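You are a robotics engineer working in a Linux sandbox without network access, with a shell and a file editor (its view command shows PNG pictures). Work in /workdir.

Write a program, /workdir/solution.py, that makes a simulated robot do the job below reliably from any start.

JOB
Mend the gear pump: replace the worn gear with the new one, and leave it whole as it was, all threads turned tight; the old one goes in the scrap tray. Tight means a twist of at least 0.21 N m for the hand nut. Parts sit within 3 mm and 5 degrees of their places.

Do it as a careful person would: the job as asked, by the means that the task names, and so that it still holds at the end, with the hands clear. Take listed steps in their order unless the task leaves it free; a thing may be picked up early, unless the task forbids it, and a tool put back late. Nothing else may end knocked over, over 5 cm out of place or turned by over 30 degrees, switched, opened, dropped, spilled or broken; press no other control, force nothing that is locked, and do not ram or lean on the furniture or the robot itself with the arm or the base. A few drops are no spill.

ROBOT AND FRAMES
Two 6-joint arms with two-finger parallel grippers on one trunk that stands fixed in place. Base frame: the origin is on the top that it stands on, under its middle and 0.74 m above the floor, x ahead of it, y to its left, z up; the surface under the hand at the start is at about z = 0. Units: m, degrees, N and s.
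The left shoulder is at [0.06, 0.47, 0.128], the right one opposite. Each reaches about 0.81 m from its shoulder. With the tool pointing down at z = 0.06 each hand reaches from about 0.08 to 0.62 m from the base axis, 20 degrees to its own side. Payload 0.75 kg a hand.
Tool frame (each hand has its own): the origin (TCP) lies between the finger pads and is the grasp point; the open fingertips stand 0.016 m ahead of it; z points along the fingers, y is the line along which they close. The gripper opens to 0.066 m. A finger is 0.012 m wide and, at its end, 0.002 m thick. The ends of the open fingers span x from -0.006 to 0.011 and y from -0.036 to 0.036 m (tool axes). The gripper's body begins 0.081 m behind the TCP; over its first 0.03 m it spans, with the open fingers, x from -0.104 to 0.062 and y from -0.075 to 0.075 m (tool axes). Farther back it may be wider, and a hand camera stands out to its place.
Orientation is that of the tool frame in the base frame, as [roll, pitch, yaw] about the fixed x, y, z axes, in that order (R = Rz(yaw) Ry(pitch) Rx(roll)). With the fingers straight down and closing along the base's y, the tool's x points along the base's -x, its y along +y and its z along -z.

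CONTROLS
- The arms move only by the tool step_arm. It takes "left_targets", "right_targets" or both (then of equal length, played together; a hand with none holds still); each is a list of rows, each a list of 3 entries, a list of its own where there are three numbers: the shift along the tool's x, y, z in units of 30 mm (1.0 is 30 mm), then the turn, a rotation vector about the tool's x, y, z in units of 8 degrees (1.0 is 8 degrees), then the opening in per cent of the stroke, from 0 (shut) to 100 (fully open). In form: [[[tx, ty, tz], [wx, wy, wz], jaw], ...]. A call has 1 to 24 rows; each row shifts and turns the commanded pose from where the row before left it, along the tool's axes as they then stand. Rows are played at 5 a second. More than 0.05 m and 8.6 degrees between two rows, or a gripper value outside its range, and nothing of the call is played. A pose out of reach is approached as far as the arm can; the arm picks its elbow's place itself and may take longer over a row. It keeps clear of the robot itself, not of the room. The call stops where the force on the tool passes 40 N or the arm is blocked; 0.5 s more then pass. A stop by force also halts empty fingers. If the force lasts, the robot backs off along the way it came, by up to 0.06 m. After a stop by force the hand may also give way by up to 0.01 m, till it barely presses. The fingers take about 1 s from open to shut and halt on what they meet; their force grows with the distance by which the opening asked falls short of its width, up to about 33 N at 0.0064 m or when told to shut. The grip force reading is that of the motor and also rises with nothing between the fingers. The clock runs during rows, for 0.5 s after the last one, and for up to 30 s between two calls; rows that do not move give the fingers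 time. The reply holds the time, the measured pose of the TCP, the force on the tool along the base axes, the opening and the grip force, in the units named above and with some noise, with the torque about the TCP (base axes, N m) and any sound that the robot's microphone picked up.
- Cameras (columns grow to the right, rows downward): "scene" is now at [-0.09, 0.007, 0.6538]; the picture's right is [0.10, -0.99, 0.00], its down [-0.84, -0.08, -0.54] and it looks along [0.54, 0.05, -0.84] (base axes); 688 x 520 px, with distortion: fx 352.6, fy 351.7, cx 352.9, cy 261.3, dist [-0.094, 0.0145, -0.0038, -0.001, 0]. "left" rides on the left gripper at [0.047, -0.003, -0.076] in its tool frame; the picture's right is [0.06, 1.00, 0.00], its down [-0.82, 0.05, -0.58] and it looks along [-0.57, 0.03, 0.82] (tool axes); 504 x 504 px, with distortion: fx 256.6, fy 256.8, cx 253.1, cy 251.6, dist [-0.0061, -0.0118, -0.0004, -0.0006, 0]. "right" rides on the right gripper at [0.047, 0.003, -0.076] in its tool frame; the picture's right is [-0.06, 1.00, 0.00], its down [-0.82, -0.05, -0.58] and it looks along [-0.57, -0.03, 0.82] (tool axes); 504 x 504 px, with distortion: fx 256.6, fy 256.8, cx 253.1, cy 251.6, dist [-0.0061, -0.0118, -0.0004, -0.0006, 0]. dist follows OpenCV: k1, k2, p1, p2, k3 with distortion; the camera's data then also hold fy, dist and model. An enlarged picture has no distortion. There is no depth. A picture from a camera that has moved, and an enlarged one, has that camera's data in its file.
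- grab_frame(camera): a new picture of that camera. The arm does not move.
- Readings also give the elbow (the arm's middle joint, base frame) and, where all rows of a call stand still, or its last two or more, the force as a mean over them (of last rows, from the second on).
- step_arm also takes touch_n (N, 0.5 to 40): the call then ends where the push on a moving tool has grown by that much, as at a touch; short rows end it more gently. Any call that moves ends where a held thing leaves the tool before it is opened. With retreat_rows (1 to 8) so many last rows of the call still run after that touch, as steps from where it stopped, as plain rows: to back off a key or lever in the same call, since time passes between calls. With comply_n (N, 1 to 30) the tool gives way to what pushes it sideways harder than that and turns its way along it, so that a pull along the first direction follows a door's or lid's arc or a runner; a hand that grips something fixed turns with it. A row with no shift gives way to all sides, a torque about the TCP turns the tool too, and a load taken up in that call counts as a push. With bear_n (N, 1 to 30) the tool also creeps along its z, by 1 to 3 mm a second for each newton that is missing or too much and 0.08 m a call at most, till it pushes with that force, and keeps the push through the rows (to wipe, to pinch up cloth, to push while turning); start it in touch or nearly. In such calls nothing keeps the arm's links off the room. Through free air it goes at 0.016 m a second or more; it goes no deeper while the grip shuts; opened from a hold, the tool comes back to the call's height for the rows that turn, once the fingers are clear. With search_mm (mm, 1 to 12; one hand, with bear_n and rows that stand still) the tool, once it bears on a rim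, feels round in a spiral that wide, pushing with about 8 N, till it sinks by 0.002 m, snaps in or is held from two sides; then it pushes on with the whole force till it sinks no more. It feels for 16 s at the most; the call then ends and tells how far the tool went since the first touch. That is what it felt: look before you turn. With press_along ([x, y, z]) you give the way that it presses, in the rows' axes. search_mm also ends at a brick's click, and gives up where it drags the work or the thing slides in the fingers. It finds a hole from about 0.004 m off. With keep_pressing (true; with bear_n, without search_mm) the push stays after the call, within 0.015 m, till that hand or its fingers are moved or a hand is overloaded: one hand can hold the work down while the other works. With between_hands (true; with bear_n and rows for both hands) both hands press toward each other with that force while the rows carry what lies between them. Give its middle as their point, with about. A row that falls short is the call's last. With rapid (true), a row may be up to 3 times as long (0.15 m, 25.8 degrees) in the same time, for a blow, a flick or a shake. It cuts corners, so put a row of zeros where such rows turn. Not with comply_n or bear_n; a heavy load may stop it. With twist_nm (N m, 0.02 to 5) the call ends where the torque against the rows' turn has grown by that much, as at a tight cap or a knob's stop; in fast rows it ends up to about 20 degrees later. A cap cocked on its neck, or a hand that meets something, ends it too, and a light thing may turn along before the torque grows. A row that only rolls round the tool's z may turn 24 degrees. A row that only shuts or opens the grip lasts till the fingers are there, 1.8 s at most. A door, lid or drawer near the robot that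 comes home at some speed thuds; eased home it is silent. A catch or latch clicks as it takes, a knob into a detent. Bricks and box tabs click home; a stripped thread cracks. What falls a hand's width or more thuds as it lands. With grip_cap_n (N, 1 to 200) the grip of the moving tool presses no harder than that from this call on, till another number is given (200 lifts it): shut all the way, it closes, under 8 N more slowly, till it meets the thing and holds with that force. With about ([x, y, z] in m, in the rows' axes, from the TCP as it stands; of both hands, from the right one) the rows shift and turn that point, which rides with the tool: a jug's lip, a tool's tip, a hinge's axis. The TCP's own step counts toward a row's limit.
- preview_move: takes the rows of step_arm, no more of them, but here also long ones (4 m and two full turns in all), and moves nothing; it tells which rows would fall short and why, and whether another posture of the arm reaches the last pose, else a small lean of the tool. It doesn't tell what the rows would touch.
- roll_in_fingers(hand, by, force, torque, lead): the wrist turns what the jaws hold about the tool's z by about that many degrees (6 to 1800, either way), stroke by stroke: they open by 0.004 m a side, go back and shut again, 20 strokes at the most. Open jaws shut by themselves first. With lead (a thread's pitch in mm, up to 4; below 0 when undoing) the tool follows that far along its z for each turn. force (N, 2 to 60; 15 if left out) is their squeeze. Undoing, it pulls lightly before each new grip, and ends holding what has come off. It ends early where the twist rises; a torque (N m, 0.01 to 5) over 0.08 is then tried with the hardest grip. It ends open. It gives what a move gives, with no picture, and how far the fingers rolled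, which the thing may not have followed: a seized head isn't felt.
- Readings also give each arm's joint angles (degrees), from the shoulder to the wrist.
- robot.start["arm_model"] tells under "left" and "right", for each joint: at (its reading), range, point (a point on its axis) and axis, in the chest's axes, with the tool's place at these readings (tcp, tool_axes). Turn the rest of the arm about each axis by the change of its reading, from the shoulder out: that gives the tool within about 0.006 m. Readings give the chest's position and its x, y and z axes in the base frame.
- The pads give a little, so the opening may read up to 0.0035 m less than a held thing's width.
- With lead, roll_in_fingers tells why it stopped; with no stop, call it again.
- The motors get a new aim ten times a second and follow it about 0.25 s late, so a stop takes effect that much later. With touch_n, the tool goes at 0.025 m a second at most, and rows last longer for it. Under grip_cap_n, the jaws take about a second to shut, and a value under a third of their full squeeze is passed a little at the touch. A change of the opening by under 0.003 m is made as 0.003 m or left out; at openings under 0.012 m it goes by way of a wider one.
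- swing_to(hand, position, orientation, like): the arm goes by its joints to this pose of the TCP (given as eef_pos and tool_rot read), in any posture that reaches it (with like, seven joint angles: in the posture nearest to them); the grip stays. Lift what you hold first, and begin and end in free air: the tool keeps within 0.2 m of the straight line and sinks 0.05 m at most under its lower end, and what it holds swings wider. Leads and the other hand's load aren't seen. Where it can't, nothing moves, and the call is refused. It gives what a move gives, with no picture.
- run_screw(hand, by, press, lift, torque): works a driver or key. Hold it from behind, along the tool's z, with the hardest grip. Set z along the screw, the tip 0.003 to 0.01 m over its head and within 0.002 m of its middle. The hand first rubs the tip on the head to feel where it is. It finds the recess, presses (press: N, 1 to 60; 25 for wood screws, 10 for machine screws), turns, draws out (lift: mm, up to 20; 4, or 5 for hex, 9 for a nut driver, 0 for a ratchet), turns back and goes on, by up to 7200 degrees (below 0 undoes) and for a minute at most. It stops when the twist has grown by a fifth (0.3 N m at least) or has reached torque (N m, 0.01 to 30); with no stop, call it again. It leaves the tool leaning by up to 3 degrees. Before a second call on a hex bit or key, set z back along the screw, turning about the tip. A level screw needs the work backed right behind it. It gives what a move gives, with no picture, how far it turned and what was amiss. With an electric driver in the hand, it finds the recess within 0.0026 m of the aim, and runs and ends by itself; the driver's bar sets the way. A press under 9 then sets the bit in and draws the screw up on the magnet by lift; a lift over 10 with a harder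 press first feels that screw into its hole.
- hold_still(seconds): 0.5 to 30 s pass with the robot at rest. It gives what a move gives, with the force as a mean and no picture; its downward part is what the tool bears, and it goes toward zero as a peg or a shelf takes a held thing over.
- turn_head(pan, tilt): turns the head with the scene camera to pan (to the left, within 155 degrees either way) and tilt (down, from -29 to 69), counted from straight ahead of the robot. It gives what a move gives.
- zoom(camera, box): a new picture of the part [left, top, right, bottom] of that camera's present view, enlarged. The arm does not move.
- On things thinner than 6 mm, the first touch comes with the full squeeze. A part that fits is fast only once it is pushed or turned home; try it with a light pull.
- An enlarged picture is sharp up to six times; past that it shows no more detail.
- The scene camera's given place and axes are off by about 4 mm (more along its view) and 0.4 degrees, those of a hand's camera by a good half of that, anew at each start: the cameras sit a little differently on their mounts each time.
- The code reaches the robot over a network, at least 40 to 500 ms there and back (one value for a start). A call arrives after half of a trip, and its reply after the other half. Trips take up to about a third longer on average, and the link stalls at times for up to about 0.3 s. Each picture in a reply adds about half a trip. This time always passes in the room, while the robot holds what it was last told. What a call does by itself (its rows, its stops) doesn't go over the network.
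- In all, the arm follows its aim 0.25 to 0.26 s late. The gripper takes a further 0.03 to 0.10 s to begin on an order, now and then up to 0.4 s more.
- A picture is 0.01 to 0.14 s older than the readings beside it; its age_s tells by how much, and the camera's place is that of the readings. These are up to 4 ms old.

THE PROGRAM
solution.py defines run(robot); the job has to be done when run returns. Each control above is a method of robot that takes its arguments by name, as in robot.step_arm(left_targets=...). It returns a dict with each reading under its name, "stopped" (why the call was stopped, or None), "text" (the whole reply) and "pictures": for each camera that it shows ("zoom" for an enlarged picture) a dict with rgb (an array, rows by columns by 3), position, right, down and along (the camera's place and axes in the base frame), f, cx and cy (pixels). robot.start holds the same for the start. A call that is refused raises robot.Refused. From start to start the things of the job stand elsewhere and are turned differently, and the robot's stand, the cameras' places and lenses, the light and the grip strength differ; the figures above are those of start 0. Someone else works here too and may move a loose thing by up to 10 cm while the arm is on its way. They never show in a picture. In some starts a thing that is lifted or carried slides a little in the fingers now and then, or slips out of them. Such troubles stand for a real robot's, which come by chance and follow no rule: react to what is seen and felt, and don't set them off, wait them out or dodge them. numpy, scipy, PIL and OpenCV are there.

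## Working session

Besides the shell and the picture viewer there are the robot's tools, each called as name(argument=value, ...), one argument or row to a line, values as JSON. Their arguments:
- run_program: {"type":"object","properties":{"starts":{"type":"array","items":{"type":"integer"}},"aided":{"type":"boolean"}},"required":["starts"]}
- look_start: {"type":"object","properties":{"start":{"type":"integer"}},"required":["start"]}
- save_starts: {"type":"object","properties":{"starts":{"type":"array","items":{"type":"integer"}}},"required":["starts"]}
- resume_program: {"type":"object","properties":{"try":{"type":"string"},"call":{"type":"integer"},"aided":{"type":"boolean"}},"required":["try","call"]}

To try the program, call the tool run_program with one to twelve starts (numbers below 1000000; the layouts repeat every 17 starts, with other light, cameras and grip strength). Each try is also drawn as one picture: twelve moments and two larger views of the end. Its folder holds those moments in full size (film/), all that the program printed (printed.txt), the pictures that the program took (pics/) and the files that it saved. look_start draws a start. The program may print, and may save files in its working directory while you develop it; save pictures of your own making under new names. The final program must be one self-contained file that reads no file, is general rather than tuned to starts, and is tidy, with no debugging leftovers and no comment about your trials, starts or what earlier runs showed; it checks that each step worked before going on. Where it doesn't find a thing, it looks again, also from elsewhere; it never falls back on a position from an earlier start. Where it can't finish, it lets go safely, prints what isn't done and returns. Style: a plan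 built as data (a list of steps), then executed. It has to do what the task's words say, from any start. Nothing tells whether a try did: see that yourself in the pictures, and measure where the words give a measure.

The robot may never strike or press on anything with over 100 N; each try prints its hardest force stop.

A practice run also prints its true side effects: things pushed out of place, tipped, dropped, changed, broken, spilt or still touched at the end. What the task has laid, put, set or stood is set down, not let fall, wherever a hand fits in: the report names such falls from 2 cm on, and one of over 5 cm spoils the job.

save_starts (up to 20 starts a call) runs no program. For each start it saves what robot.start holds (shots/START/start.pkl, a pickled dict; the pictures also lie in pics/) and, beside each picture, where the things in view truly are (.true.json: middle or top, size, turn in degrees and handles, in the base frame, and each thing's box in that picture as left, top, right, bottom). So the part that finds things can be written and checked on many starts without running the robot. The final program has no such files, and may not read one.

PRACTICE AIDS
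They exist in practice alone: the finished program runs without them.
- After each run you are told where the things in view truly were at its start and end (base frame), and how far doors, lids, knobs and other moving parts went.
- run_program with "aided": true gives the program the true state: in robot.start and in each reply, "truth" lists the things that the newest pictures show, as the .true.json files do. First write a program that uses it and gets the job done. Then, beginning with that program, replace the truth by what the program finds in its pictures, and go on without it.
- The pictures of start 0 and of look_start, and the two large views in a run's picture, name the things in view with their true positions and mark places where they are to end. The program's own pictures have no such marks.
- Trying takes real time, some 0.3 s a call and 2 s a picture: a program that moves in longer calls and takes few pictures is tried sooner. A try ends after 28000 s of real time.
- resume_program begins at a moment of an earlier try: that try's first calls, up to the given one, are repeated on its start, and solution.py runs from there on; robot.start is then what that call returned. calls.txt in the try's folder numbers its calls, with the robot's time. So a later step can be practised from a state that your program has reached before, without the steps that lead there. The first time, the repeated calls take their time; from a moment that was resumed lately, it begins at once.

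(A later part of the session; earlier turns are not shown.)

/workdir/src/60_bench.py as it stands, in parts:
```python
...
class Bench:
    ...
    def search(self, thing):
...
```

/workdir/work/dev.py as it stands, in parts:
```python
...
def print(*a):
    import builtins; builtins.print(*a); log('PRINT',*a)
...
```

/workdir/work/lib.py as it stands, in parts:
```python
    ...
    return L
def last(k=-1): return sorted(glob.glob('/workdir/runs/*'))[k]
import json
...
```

```bash
cd /workdir; for r in 025_start36 025_start38 025_start34 025_start35; do echo == $r; grep -n "PRINT" runs/$r/calls.log | head; done; n=$(grep -n "PRINT.*close on the nut" runs/025_start36/calls.log | head -1 | cut -d: -f1); sed -n "$((n-42)),$((n+6))p" runs/025_start36/calls.log | cut -c1-190
```

```text
== 025_start36
1200:PRINT screw on the left nut: the fingers did not close on the nut
1578:PRINT ckpts 1@12 2@50 3@93 4@115 5@137 6@159 7@165 8@189 9@221 10@248 11@278 12@305 13@394 14@464 15@482 16@487 17@490 real 2188
== 025_start38
867:PRINT put in the new gear: a part does not go in
1120:PRINT put in the new gear: a part does not go in
1893:PRINT screw on the right nut: the fingers did not close on the nut
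2053:PRINT ckpts 1@12 2@52 3@91 4@112 5@137 6@159 7@165 8@189 9@371 10@400 11@427 12@456 13@525 14@611 15@630 16@635 17@638 real 3283
== 025_start34
1317:PRINT screw on the right nut: stopped in row 14 (left hand): the force on the tool passed its limit at 40 N (the readings are from after the stop); the commanded pose is now the measured one
1498:PRINT ckpts 1@12 2@49 3@87 4@108 5@129 6@150 7@156 8@180 9@205 10@231 11@256 12@281 13@344 14@421 15@442 16@447 17@450 real 2123
== 025_start35
638:PRINT put in the new gear: the fingers hold nothing
646:PRINT put in the new gear: stopped in row 1 (left hand): the held thing left the tool; the commanded pose is now the measured one
785:PRINT put back the wear plate: stopped in row 7 (left hand): the held thing left the tool; the commanded pose is now the measured one
1008:PRINT put back the cover: stopped in row 5 (left hand): the held thing left the tool; the commanded pose is now the measured one
1615:PRINT ckpts 1@12 2@53 3@95 4@116 5@139 6@160 7@166 8@190 9@231 10@267 11@297 12@333 13@398 14@467 15@486 16@491 17@494 real 2586
      t 564.1 (1519) F [-4.7 -0.6 -0.6] M [ 0.08 -0.55  0.03] open 28.4 grip 32.6 q5 161.9 tip [45.26  2.16 86.1 ] yaw -157.5 tilt [-0.09  0.1 ]
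  > turn_nut
360 step_arm {'twist_nm': 0.15} rows 22 d [0. 0. 0.] w [  0.    0.  326.9] jaw 0.0
      t 569.2 (1538) F [ 0.  -1.6  0.2] M [ 0.33  0.03 -0.01] open 28.4 grip 32.8 q5 -164.3 tip [44.75 -1.05 85.28] yaw -123.9 tilt [-0.2 -0.1]
  > regrip
361 step_arm  rows 17 d [-1.82  1.07 -1.77] w [  -0.01   -0.18 -329.76] jaw 35.4
      t 573.3 (1547) F [ 0.6  0.1 -3.3] M [-0.03 -0.16 -0.1 ] open 35.2 grip 0.0 q5 164.1 tip [46.28  1.82 85.82] yaw -155.6 tilt [ 0.26 -0.06]
362 step_arm  rows 1 d [ 4.16 -3.12  3.55] w [-0.44 -0.29  0.8 ] jaw 35.4
      t 574.2 (1548) F [-9.4  7.5 -0.4] M [ 0.36  0.22 -0.01] open 35.2 grip 0.0 q5 163.8 tip [45.39  0.07 86.01] yaw -155.8 tilt [ 0.16 -0.1 ]
  > turn_nut
363 step_arm  rows 5 d [-2.11  1.73 -1.73] w [0.38 0.37 2.73] jaw 0.0
      t 576.1 (1553) F [ 1.5 -4.6  5.5] M [0.48 0.51 0.02] open 28.4 grip 32.6 q5 161.5 tip [44.03  1.46 85.83] yaw -158.0 tilt [0.07 0.21]
  > turn_nut
364 step_arm {'twist_nm': 0.15} rows 22 d [0. 0. 0.] w [  0.    0.  326.5] jaw 0.0
      t 580.8 (1575) F [-2.1  6.9 -1.2] M [-0.36 -0.25 -0.38] open 27.6 grip 33.2 q5 -50.8 tip [50.78 -0.23 85.03] yaw -10.2 tilt [1.2  0.67]
      STOP stopped in row 16 (left hand): the torque grew by the amount asked; the commanded pose is now the measured one
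365 swing_to {'hand': 'left', 'position': [0.260318742147325, 0.2646239382231084, 0.10822463082072657], 'like': [46.2, -9.3, 0.0, 125.4, -0.7, 62.5, -50.8], 'orientation': [177.4819121837275
      t 581.7 (1581) F [ 0.8 -3.4  0.5] M [ 0.41 -0.01  0.05] open 27.6 grip 33.2 q5 -50.6 tip [50.97 -0.13 85.05] yaw -9.9 tilt [1.2  0.67]
  > turn_nut
366 step_arm  rows 1 d [0. 0. 0.] w [0.  0.  2.5] jaw 0.0
      t 582.5 (1587) F [ 3.6 -4.5  1.4] M [0.31 0.44 0.31] open 27.2 grip 33.5 q5 -52.1 tip [51.27 -0.41 85.04] yaw -11.3 tilt [1.16 0.69]
  > turn_nut
367 step_arm  rows 1 d [0. 0. 0.] w [0.  0.  2.5] jaw 0.0
      t 583.4 (1594) F [ 4.  -3.6  2.4] M [0.31 0.27 0.28] open 26.8 grip 32.8 q5 -54.5 tip [51.72 -1.15 85.13] yaw -13.9 tilt [1.29 0.58]
  > turn_nut
368 step_arm  rows 1 d [0. 0. 0.] w [0.  0.  2.5] jaw 0.0
      t 584.3 (1600) F [ 4.9 -3.5  1.6] M [0.38 0.24 0.29] open 26.4 grip 32.4 q5 -57.6 tip [52.3  -1.66 85.13] yaw -16.6 tilt [1.2  0.62]
  > turn_nut
369 step_arm  rows 1 d [0. 0. 0.] w [0.  0.  2.5] jaw 0.0
      t 585.2 (1607) F [0.1 3.8 0.4] M [-0.31 -0.38  0.31] open 26.2 grip 33.3 q5 -60.0 tip [52.81 -2.04 85.12] yaw -18.9 tilt [1.14 0.65]
  > turn_nut
370 step_arm  rows 1 d [0. 0. 0.] w [0.  0.  2.5] jaw 0.0
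      t 586.0 (1614) F [-0.5  1.8 -0.5] M [-0.09 -0.09  0.38] open 26.0 grip 33.0 q5 -62.4 tip [53.31 -2.21 85.03] yaw -21.2 tilt [1.17 0.66]
  > turn_nut
371 step_arm  rows 1 d [0. 0. 0.] w [0.  0.  2.5] jaw 0.0
      t 586.9 (1622) F [ 5.1 -1.8 -0.5] M [0.33 0.32 0.42] open 25.8 grip 32.6 q5 -64.8 tip [53.73 -2.69 85.11] yaw -23.5 tilt [1.17 0.57]
  > turn_nut
372 step_arm  rows 1 d [0. 0. 0.] w [0. 0. 1.] jaw 0.0
      t 587.8 (1629) F [ 1.3  3.7 -0.2] M [-0.27 -0.26  0.4 ] open 25.8 grip 32.7 q5 -65.6 tip [53.96 -3.04 85.43] yaw -24.4 tilt [1.24 0.53]
  > turn_nut
373 step_arm  rows 1 d [0. 0. 0.] w [0.  0.  2.5] jaw 0.0
      t 588.6 (1636) F [ 4.3  2.2 -1. ] M [0.2  0.27 0.2 ] open 24.8 grip 33.2 q5 -68.7 tip [54.34 -4.   85.31] yaw -27.6 tilt [1.36 0.27]
PRINT screw on the left nut: the fingers did not close on the nut
  > recover
  > let_go
374 step_arm  rows 3 d [ 4.73  1.95 -0.26] w [-0.32  0.35 -1.08] jaw 30.8
      t 590.1 (1643) F [ 3.9 -5.7 -1.6] M [ 0.21  0.03 -0.04] open 30.8 grip 0.1 q5 -69.0 tip [54.7  -4.02 85.41] yaw -27.7 tilt [1.29 0.41]
375 step_arm  rows 3 d [ -0.71   3.85 -37.04] w [-1.26 -0.62  0.16] jaw 30.8
      t 591.4 (1645) F [ 2.  -1.5 -9.5] M [-0.35 -0.22 -0.01] open 30.8 grip 0.0 q5 -69.0 tip [ 54.73  -4.05 116.11] yaw -27.7 tilt [1.01 0.09]
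```

```bash
cd /workdir; ls runs/025_start37 | grep -v "^fit_" | head -40; ls runs | tail -30; awk '/^===== 12/{p=1} p' runs/025_start37/calls.log | grep -A1 -E "^[0-9]+ step_arm.*w \[ *-?0\. +-?0\. +[0-9.]+ *\] jaw 0.0|=====" | grep -v "^--" | paste - - | sed -E 's/d \[[^]]*\]//; s/F \[[^]]*\]//; s/tilt.*//' | cut -c1-190 | grep -v "32[0-9]\.[0-9]\] jaw" | tail -60
```

```text
calls.log
calls.txt
ckpt_01.pkl
ckpt_02.pkl
ckpt_03.pkl
ckpt_04.pkl
ckpt_05.pkl
ckpt_06.pkl
ckpt_07.pkl
ckpt_08.pkl
ckpt_09.pkl
ckpt_10.pkl
ckpt_11.pkl
ckpt_12.pkl
ckpt_13.pkl
ckpt_14.pkl
ckpt_15.pkl
ckpt_16.pkl
ckpt_17.pkl
film.png
fits.pkl
printed.txt
solution.py
020_start9
021_start3
021_start4
021_start6
021_start7
022_start4
023_start20
023_start21
023_start23
023_start24
024_start25
024_start26
024_start27
024_start28
024_start29
024_start30
024_start31
024_start32
025_start33
025_start34
025_start35
025_start36
025_start37
025_start38
025_start39
025_start40
025_start41
025_start42
025_start43
025_start44
===== 12 screw on the left nut	  > take
356 step_arm  rows 1  w [0.  0.  2.5] jaw 0.0	      t 528.8 (1458)  M [0.06 0.15 0.45] open 28.1 grip 33.0 q5 -94.8 tip [47.88 -1.57 83.89] yaw -43.3 
357 step_arm  rows 1  w [0. 0. 1.] jaw 0.0	      t 529.6 (1465)  M [-0.02  0.08  0.45] open 28.1 grip 32.8 q5 -95.7 tip [47.75 -1.44 83.8 ] yaw -44.1 
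===== 13 screw on the right nut	  > take
423 step_arm  rows 1  w [0.  0.  2.5] jaw 0.0	      t 642.9 (1765)  M [-0.07 -0.26  0.42] open 28.1 grip 33.2 q5 -101.2 tip [-46.17  -0.73  85.2 ] yaw -63.0 
424 step_arm  rows 1  w [0. 0. 1.] jaw 0.0	      t 643.6 (1771)  M [0.18 0.28 0.56] open 28.1 grip 33.1 q5 -102.0 tip [-46.06  -0.82  85.09] yaw -63.9 
===== 14 go over the left nut again	  > take
443 step_arm  rows 1  w [0. 0. 1.] jaw 0.0	      t 667.8 (1842)  M [0.4  0.09 0.47] open 28.5 grip 32.5 q5 162.0 tip [46.05 -2.42 86.18] yaw -145.9 
===== 15 see that the worn gear is still in the tray	  > take
===== 16 take the hand away	  > recover
```

```bash
cd /workdir; cat > work/tight.sh <<'E'
#!/bin/bash
# tight.sh RUN: per step, the (wrist angle : torque) of each turning call that is not a full stroke
python3 - "$1" <<'P'
import re,sys,glob
for d in sorted(glob.glob('/workdir/runs/'+sys.argv[1].replace('_','_start' if sys.argv[1][-1]!='_' else '_')+'*')):
    L=open(d+'/calls.log').read().split('\n'); out=''; step=-1; strokes=0
    for i,l in enumerate(L):
        if l.startswith('====='):
            step=int(l.split()[1])
            if 12<=step<=14: out+='\n  %d: '%step
        if 12<=step<=14 and l=='  > regrip': out+='|'
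        if 12<=step<=14 and l=='  > turn_nut' and i+2<len(L):
            m=re.search(r'M \[\s*(\S+)\s+(\S+)\s+(\S+)\s*\] open (\S+).*q5 (\S+)',L[i+2])
            if m and ('STOP' in L[i+3] or float(m[3])>.13): out+='%s%.0f:%d '%('S' if 'STOP' in L[i+3] else '',float(m[5]),100*float(m[3]))
    print(d.split('/')[-1],out)
P
E
chmod +x work/tight.sh; work/tight.sh 025_
```

```text
025_start33 
  12: ||||162:15 |||S-25:-62 -26:32 -28:46 -29:53 
  13: |||||||S-47:-55 -48:28 -50:42 -51:50 
  14: |163:38 160:35 157:26 154:19 152:28 150:32 148:44 147:48 
025_start34 
  12: |||||||S-24:-61 -26:34 -28:39 -30:45 -31:50 
  13: |||||||S-13:-10 |S68:-33 67:37 65:38 62:47 62:44 
  14: |162:16 160:23 158:30 156:32 153:44 152:47 
025_start35 
  12: |||||||S-41:-54 -42:37 -44:41 -45:49 
  13: |||||||S-43:-56 -44:25 -47:44 -48:46 
  14: |163:47 163:53 
025_start36 
  12: |||||||S-51:-38 -52:31 -54:28 -58:28 -60:31 -62:38 -65:42 -66:40 -69:20 |163:38 162:48 161:61 
  13: |||||||S-24:1 S-45:-49 -46:38 -49:49 -49:65 
  14: |163:53 162:61 
025_start37 
  12: |||||||S-94:-44 -95:45 -96:45 
  13: |||||||S-101:-47 -101:42 -102:56 
  14: |163:43 162:47 
025_start38 
  12: |||||||S-47:-49 -48:39 -50:47 -51:52 
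  13: |||||||S-53:-56 -55:17 -57:28 -60:26 -62:22 -64:35 -67:39 -68:56 |163:37 162:52 161:55 
  14: |164:33 162:48 160:42 
025_start39 
  12: |||||||S-28:-53 -29:39 -31:47 -32:39 -35:51 -36:56 
  13: |||||||S-30:-43 -31:41 -31:54 
  14: |164:42 163:39 160:40 158:38 155:30 152:15 150:34 148:42 147:48 
025_start40 
  12: |||||||S-42:-57 -44:35 -46:38 -48:50 -48:51 
  13: |||||||S-56:-57 -58:25 -59:43 -60:51 
  14: |163:39 161:55 160:59 
025_start41 
025_start42 
025_start43 
  12: |||||||S-31:-41 -32:46 -32:52 
  13: |||||163:14 ||S-39:-50 -40:36 -42:49 -43:47 
  14: |163:39 160:18 158:34 156:38 153:45 152:48 
025_start44 
  12: |||||||S-38:-37 -40:41 -40:52 
  13: |||||||S-58:-50 -60:33 -61:44 -63:42 
  14: |164:49 163:60 
```

```bash
cd /workdir; n=1317; sed -n "$((n-26)),$((n+8))p" runs/025_start34/calls.log | cut -c1-190; echo ==========; sed -n "610,660p" runs/025_start35/calls.log | grep -v TRUE| cut -c1-190
```

```text
387 step_arm  rows 5 d [-0.03  0.03  0.88] w [-0.11  0.25  3.5 ] jaw 0.0
      t 627.2 (1772) F [ 2.4 -2.4  0.4] M [0.35 0.21 0.02] open 28.1 grip 33.5 q5 161.7 tip [-45.62  -0.08  87.72] yaw -159.1 tilt [ 0.16 -0.22]
  > turn_nut
388 step_arm {'twist_nm': 0.15} rows 22 d [0. 0. 0.] w [  0.    0.  326.7] jaw 0.0
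      t 632.2 (1790) F [ 1.5 -2.6  0.6] M [0.22 0.36 0.03] open 28.1 grip 33.7 q5 -164.7 tip [-46.01   0.14  87.16] yaw -125.4 tilt [-0.35  0.07]
  > regrip
389 step_arm  rows 17 d [0.04 0.   0.24] w [   0.21   -0.16 -330.3 ] jaw 35.4
      t 636.3 (1799) F [-2.   3.5 -1.7] M [-0.03 -0.12 -0.05] open 35.1 grip 0.0 q5 164.2 tip [-45.39   0.54  86.83] yaw -156.7 tilt [ 0.26 -0.15]
  > turn_nut
390 step_arm  rows 5 d [-0.45  0.49  0.56] w [-0.11  0.14  3.4 ] jaw 0.0
      t 638.2 (1807) F [ 3.  -2.   0.4] M [0.28 0.48 0.09] open 28.1 grip 32.9 q5 162.3 tip [-45.29   0.23  86.83] yaw -158.6 tilt [ 0.26 -0.18]
  > turn_nut
391 step_arm {'twist_nm': 0.15} rows 22 d [0. 0. 0.] w [  0.    0.  327.3] jaw 0.0
      t 643.2 (1828) F [ 4.  -3.   0.5] M [0.18 0.39 0.02] open 28.1 grip 32.9 q5 -164.9 tip [-46.1    0.13  86.12] yaw -125.7 tilt [-0.26  0.01]
  > regrip
392 step_arm  rows 17 d [ 0.64 -0.23 -0.27] w [   0.17   -0.07 -330.6 ] jaw 35.4
      t 647.5 (1837) F [-3.3  2.7 -3.4] M [-0.21 -0.27 -0.07] open 35.1 grip 0.0 q5 164.1 tip [-45.47   0.42  86.02] yaw -157.0 tilt [ 0.3  -0.24]
  > turn_nut
393 step_arm  rows 5 d [-0.31  0.48  1.07] w [-0.01  0.15  3.6 ] jaw 0.0
      t 649.4 (1843) F [-1.3  1.4  0.6] M [0.21 0.2  0.07] open 28.1 grip 33.0 q5 161.9 tip [-45.25   0.12  86.12] yaw -159.1 tilt [ 0.39 -0.24]
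  > turn_nut
394 step_arm {'twist_nm': 0.15} rows 22 d [0. 0. 0.] w [  0.    0.  326.9] jaw 0.0
      t 652.7 (1860) F [1.6 1.9 0.1] M [-0.35 -0.49 -0.1 ] open 26.5 grip 32.5 q5 -13.0 tip [-39.03   3.15  85.53] yaw 26.2 tilt [0.9  0.49]
      STOP stopped in row 14 (left hand): the force on the tool passed its limit at 40 N (the readings are from after the stop); the commanded pose is now the measured one
395 swing_to {'hand': 'left', 'position': [0.2601163841954465, 0.23205993432675914, 0.10684166101616412], 'like': [50.4, -2.9, 0.0, 118.6, -1.0, 66.1, -13.0], 'orientation': [179.27927649451
      t 653.6 (1863) F [-2.5  2.9  0. ] M [-0.2  -0.26 -0.01] open 26.5 grip 32.8 q5 -12.9 tip [-39.13   3.25  85.53] yaw 26.3 tilt [0.9  0.49]
PRINT screw on the right nut: stopped in row 14 (left hand): the force on the tool passed its limit at 40 N (the readings are from after the stop); the commanded pose is now the measured one
  > recover
  > let_go
396 step_arm  rows 3 d [-0.05 -0.13 -0.  ] w [ 0.   0.  -0.1] jaw 32.5
      t 655.4 (1867) F [-2.5  2.7 -2.8] M [-0.19 -0.25 -0.03] open 32.3 grip 0.1 q5 -12.9 tip [-39.23   3.16  85.72] yaw 26.3 tilt [0.89 0.49]
397 step_arm  rows 3 d [ -0.94   0.86 -36.65] w [-0.28 -1.06 -0.07] jaw 32.5
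      t 656.7 (1869) F [-0.2 -0.8 -9. ] M [-0.26 -0.33  0.01] open 32.3 grip 0.1 q5 -12.9 tip [-39.8    3.03 113.74] yaw 26.3 tilt [1.05 0.83]
  > take
  > locate
==========
===== 8 put in the new gear
  > take
  > locate
  > travel
191 step_arm  rows 11 d [201.71  44.81  14.32] w [  0.4   -0.99 -26.28] jaw 26.0
      t 387.2 (1044) F [  8.8 -10.7   2.2] M [ 0.25  0.19 -0.03] open 25.6 grip 0.1 q5 -32.2 tip [ -5.09  31.64 132.2 ] yaw 10.9 tilt [0.31 0.25]
192 step_arm  rows 11 d [ 63.37 122.11  38.05] w [-0.51 -0.25 26.01] jaw 26.0
      t 390.3 (1050) F [ 0.5 -2.5  6.4] M [ 0.22  0.17 -0.02] open 25.6 grip 0.2 q5 -75.2 tip [  -5.83 -108.2    98.45] yaw -15.4 tilt [-0.49 -0.86]
193 zoom {'camera': 'left', 'box': [166, 65, 327, 227]}
    fit 59 GEAR sup 1.00 n 266 [   0.81 -111.26    1.33] yaw 75.4 tilt [ 0.24 -0.09]  off [-4.02 -1.37  1.33  0.26 -0.02  0.25]
    recognise new gear True sup 1.00 tilt 0 centre [   0.91 -111.3    26.33]
  > reach_round
194 step_arm  rows 3 d [ 4.81  4.38 41.29] w [ 1.06  0.47 -0.09] jaw 26.0
      t 393.1 (1057) F [ 2.  -1.2  5.7] M [0.11 0.23 0.04] open 25.6 grip 0.1 q5 -75.5 tip [  -2.39 -110.44   55.75] yaw -15.3 tilt [ 0.13 -0.08]
195 zoom {'camera': 'left', 'box': [183, 105, 327, 249]}
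    fit 60 GEAR sup 0.99 n 256 [   0.9  -111.43    1.59] yaw 75.4 tilt [ 0.2  -0.04]  off [-0.14 -0.13  0.26 -0.06  0.04  0.02]
    recognise new gear True sup 0.99 tilt 0 centre [   0.99 -111.44   26.59]
196 step_arm {'touch_n': 25} rows 5 d [-1.14  0.64 19.47] w [ 0.02 -0.03 -0.38] jaw 26.0
      t 395.9 (1064) F [ 2.6 -1.7  5.4] M [0.19 0.27 0.02] open 25.6 grip 0.0 q5 -75.3 tip [  -2.42 -110.37   36.04] yaw -14.9 tilt [0.3 0.3]
  > close_on
197 step_arm  rows 3 d [-1.14  2.22 -7.25] w [-0.81 -0.22  0.05] jaw 0.0
      t 397.9 (1068) F [-4.5  2.4 -0.6] M [-0.18 -0.26  0.04] open 10.6 grip 33.1 q5 -75.3 tip [  -2.16 -109.83   35.81] yaw -14.9 tilt [0.46 0.46]
  > lift
198 step_arm  rows 4 d [ -1.2    1.34 -29.03] w [-1.04 -0.28  0.11] jaw 0.0
      t 399.6 (1071) F [ 0.1  0.  -8.3] M [-0.18 -0.23  0.01] open 7.8 grip 0.2 q5 -75.3 tip [  -2.74 -110.53   55.67] yaw -15.0 tilt [0.62 0.81]
  > measure_grip
PRINT put in the new gear: the fingers hold nothing
  > recover
  > let_go
199 step_arm  rows 3 d [ 0.53 -1.83  9.13] w [ 1.64  0.38 -0.01] jaw 26.0
      t 400.9 (1074) F [ 3.2 -1.6  1.7] M [0.12 0.23 0.  ] open 0.0 grip 26.0 q5 -75.2 tip [  -2.97 -110.86   56.58] yaw -14.9 tilt [0.59 0.71]
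      STOP stopped in row 1 (left hand): the held thing left the tool; the commanded pose is now the measured one
200 swing_to {'hand': 'left', 'position': [0.37373096207538475, 0.27432160440327114, 0.07997465267732408], 'like': [31.3, 10.4, 0.0, 107.5, 1.2, 65.3, -75.2], 'orientation': [-177.7348906515
      t 402.0 (1076) F [-2.2  1.2 -1.3] M [-0.11 -0.15  0.01] open 0.0 grip 26.1 q5 -75.2 tip [  -2.97 -110.76   56.58] yaw -14.9 tilt [0.59 0.71]
PRINT put in the new gear: stopped in row 1 (left hand): the held thing left the tool; the commanded pose is now the measured one
  > recover
  > let_go
201 step_arm  rows 3 d [-0.03 -0.1   0.  ] w [0. 0. 0.] jaw 26.0
      t 404.0 (1079) F [-2.   1.6 -3.3] M [-0.16 -0.22  0.02] open 26.0 grip 0.0 q5 -75.2 tip [  -2.96 -110.66   56.78] yaw -14.9 tilt [0.59 0.71]
202 step_arm  rows 5 d [ -1.52  -2.04 -65.95] w [-1.   -0.37  0.32] jaw 26.0
      t 405.9 (1082) F [ 1.1 -0.6 -8.7] M [-0.11 -0.29 -0.02] open 26.0 grip 0.0 q5 -75.2 tip [  -2.34 -110.55  112.34] yaw -14.8 tilt [0.75 0.94]
  > take
  > locate
  > travel
203 step_arm  rows 5 d [ 1.14  0.49 32.53] w [ 0.18 -0.03  0.03] jaw 26.0
      t 407.9 (1086) F [ 3.5 -0.8  5.5] M [0.14 0.28 0.02] open 26.0 grip 0.0 q5 -75.2 tip [  -3.64 -111.31   96.37] yaw -14.9 tilt [-0.33 -0.7 ]
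204 zoom {'camera': 'left', 'box': [169, 69, 330, 230]}
    fit 61 GEAR sup 0.99 n 265 [   0.31 -111.73    1.94] yaw -38.8 tilt [ 0.2  -0.12]  off [-0.2  -0.43  1.94 -0.03  0.23 -1.69]
    recognise new gear True sup 0.99 tilt 0 centre [   0.4  -111.78   26.94]
```

```bash
cd /workdir; cat > work/t50.py <<'E'
import re,sys,glob,numpy as np
rows=[]
for d in sorted(glob.glob('/workdir/runs/02[45]_*')):
    L=open(d+'/calls.log').read().split('\n'); step=-1; last=None; out=''
    for i,l in enumerate(L):
        if l.startswith('====='):
            step=int(l.split()[1])
            if step in(1,2,12,13): out+='\n   %2d:'%step
        m=re.search(r'open (\S+) grip (\S+) q5 (\S+) tip \[\s*(\S+)\s+(\S+)\s+(\S+)\s*\] yaw (\S+)',l)
        if not m: continue
        o,g,q,x,y,z,yaw=map(float,m.groups()); sx=46 if step in(1,12,14) else -46
        c,s=np.cos(np.radians(yaw)),np.sin(np.radians(yaw)); ex=(x-sx)*c+y*s
        if step in(1,2,12,13) and L[i-2]=='  > turn_nut' and last and abs(q-last[1])>40:
            out+=' %+.1f>%+.1f%s'%(last[0],ex,'(%.1f!)'%o if o<27.9 else '')
        last=(ex,q)
    if '025' in d and d[-2:] in('33','34','36','38','39','43'): print(d.split('/')[-1],out)
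    rows.append(out)
print(sum(r.count('!') for r in rows),sum(r.count('>') for r in rows))
E
python3 work/t50.py
```

```text
025_start33 
    1: -0.3>+0.2 -1.0>-0.8 -0.4>+0.0 -0.8>-0.3 -0.3>-0.1 -0.6>-0.0 +1.0>+1.1
    2: -0.2>-1.3 +0.9>-0.6 +0.2>-0.9 +0.4>-0.5 -0.2>-1.1 +0.1>-1.0 +0.1>-0.5
   12: +0.1>+0.3 +0.7>+0.6 +0.3>+0.2 -0.3>-0.4 -0.2>-0.1 +0.1>+0.0 -0.9>+0.1
   13: +0.2>+0.4 +0.5>+1.1 +0.5>+0.9 +0.3>+0.8 -0.3>+0.2 -0.4>+0.1 -0.8>-0.2
025_start34 
    1: -1.2>-0.9 -0.7>-0.4 -0.7>-0.4 -0.2>+0.3 -0.1>-0.1 -0.3>+0.1 -0.3>+0.3
    2: +0.5>-0.1 +0.5>-0.2 -0.1>-1.1 -0.2>-0.6 -0.4>-0.9 -0.7>-1.3 +0.1>-0.7
   12: -1.0>-0.5 -0.4>-0.2 -0.0>+0.0 +0.3>+0.5 +0.6>+0.5 -0.2>+0.1 -0.1>+0.1
   13: -0.1>+0.2 -0.3>-0.1 -0.4>-0.1 -0.4>-0.1 -0.3>-0.1 -0.7>-0.0 -0.7>+7.6(26.5!) +0.8>+1.5
025_start36 
    1: -0.8>-0.9 +0.4>+0.0 +0.3>+0.1 +1.3>+1.0 +0.3>+0.0 +1.3>+0.8 +0.4>+0.1
    2: -0.9>-3.4 +1.1>-1.7 +0.6>-2.9 +1.1>-1.6 -0.2>-3.2 +1.1>-2.0 +0.5>-2.5
   12: +0.5>+1.9 +0.3>+1.6 -0.0>+1.5 +2.1>+3.5(27.8!) -0.3>+1.1 -0.1>+1.6 +1.3>+4.7(27.6!)
   13: +0.3>+1.6 -0.2>+1.4 -1.3>+0.1 -0.2>+1.1 -0.7>+0.8 -0.3>+1.0 -1.0>-0.9
025_start38 
    1: -1.1>-0.8 -0.9>-0.6 -0.3>-0.1 -0.5>-0.3 -0.9>-0.5 -0.8>-0.3 -1.0>-0.5
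    2: -0.7>-0.5 -0.9>-0.3 -0.3>-0.2 -1.1>-0.7 -0.5>-0.1 -0.5>-0.1 -1.2>-0.4
   12: +0.3>+0.3 -0.1>-0.1 -0.7>-0.4 +0.6>+0.7 -0.8>-0.5 -0.5>-0.2 -0.9>+1.0
   13: +1.4>+0.5 -0.6>-1.0 -0.1>-0.6 +0.0>-0.3 +0.6>+0.3 +0.2>-0.0 -0.0>+6.0
025_start39 
    1: +0.0>+0.1 +0.1>+0.3 -0.1>+0.2 +0.2>+0.2 +0.4>-0.1 +0.7>+0.9 -0.9>-0.3
    2: +0.3>-0.1 +0.9>+0.4 +0.4>-0.2 +0.2>-0.0 +0.3>-0.5 +0.0>-0.4 -0.6>-0.9
   12: +0.5>+0.7 -0.9>-0.4 -0.2>+0.3 -0.6>-0.1 -0.3>-0.0 -0.7>-0.3 -0.5>+0.1
   13: -0.0>+0.3 +0.8>+0.9 -0.1>+0.5 +0.2>+0.2 -0.1>+0.2 +0.0>+0.5 +0.1>-0.4
025_start43 
    1: -0.9>-1.0 -0.9>-1.0 -0.5>-0.5 +0.1>-0.2 +0.1>-0.3 +0.1>-0.2 +0.0>-0.2
    2: -0.9>-0.7 +0.3>-0.1 +0.4>+0.0 +0.1>-0.5 -0.2>-0.5 +0.0>-0.5 -0.2>-0.5
   12: +0.6>+1.1 -0.5>-0.1 +0.7>+1.3 +0.3>+1.1 +0.1>+0.9 -0.3>+0.4 -0.2>+1.9
   13: +0.5>+0.9 -0.5>-0.3 -0.4>-0.1 -0.5>-0.0 -0.2>+0.1 +0.1>+0.5 -0.3>-0.5
3 484
```

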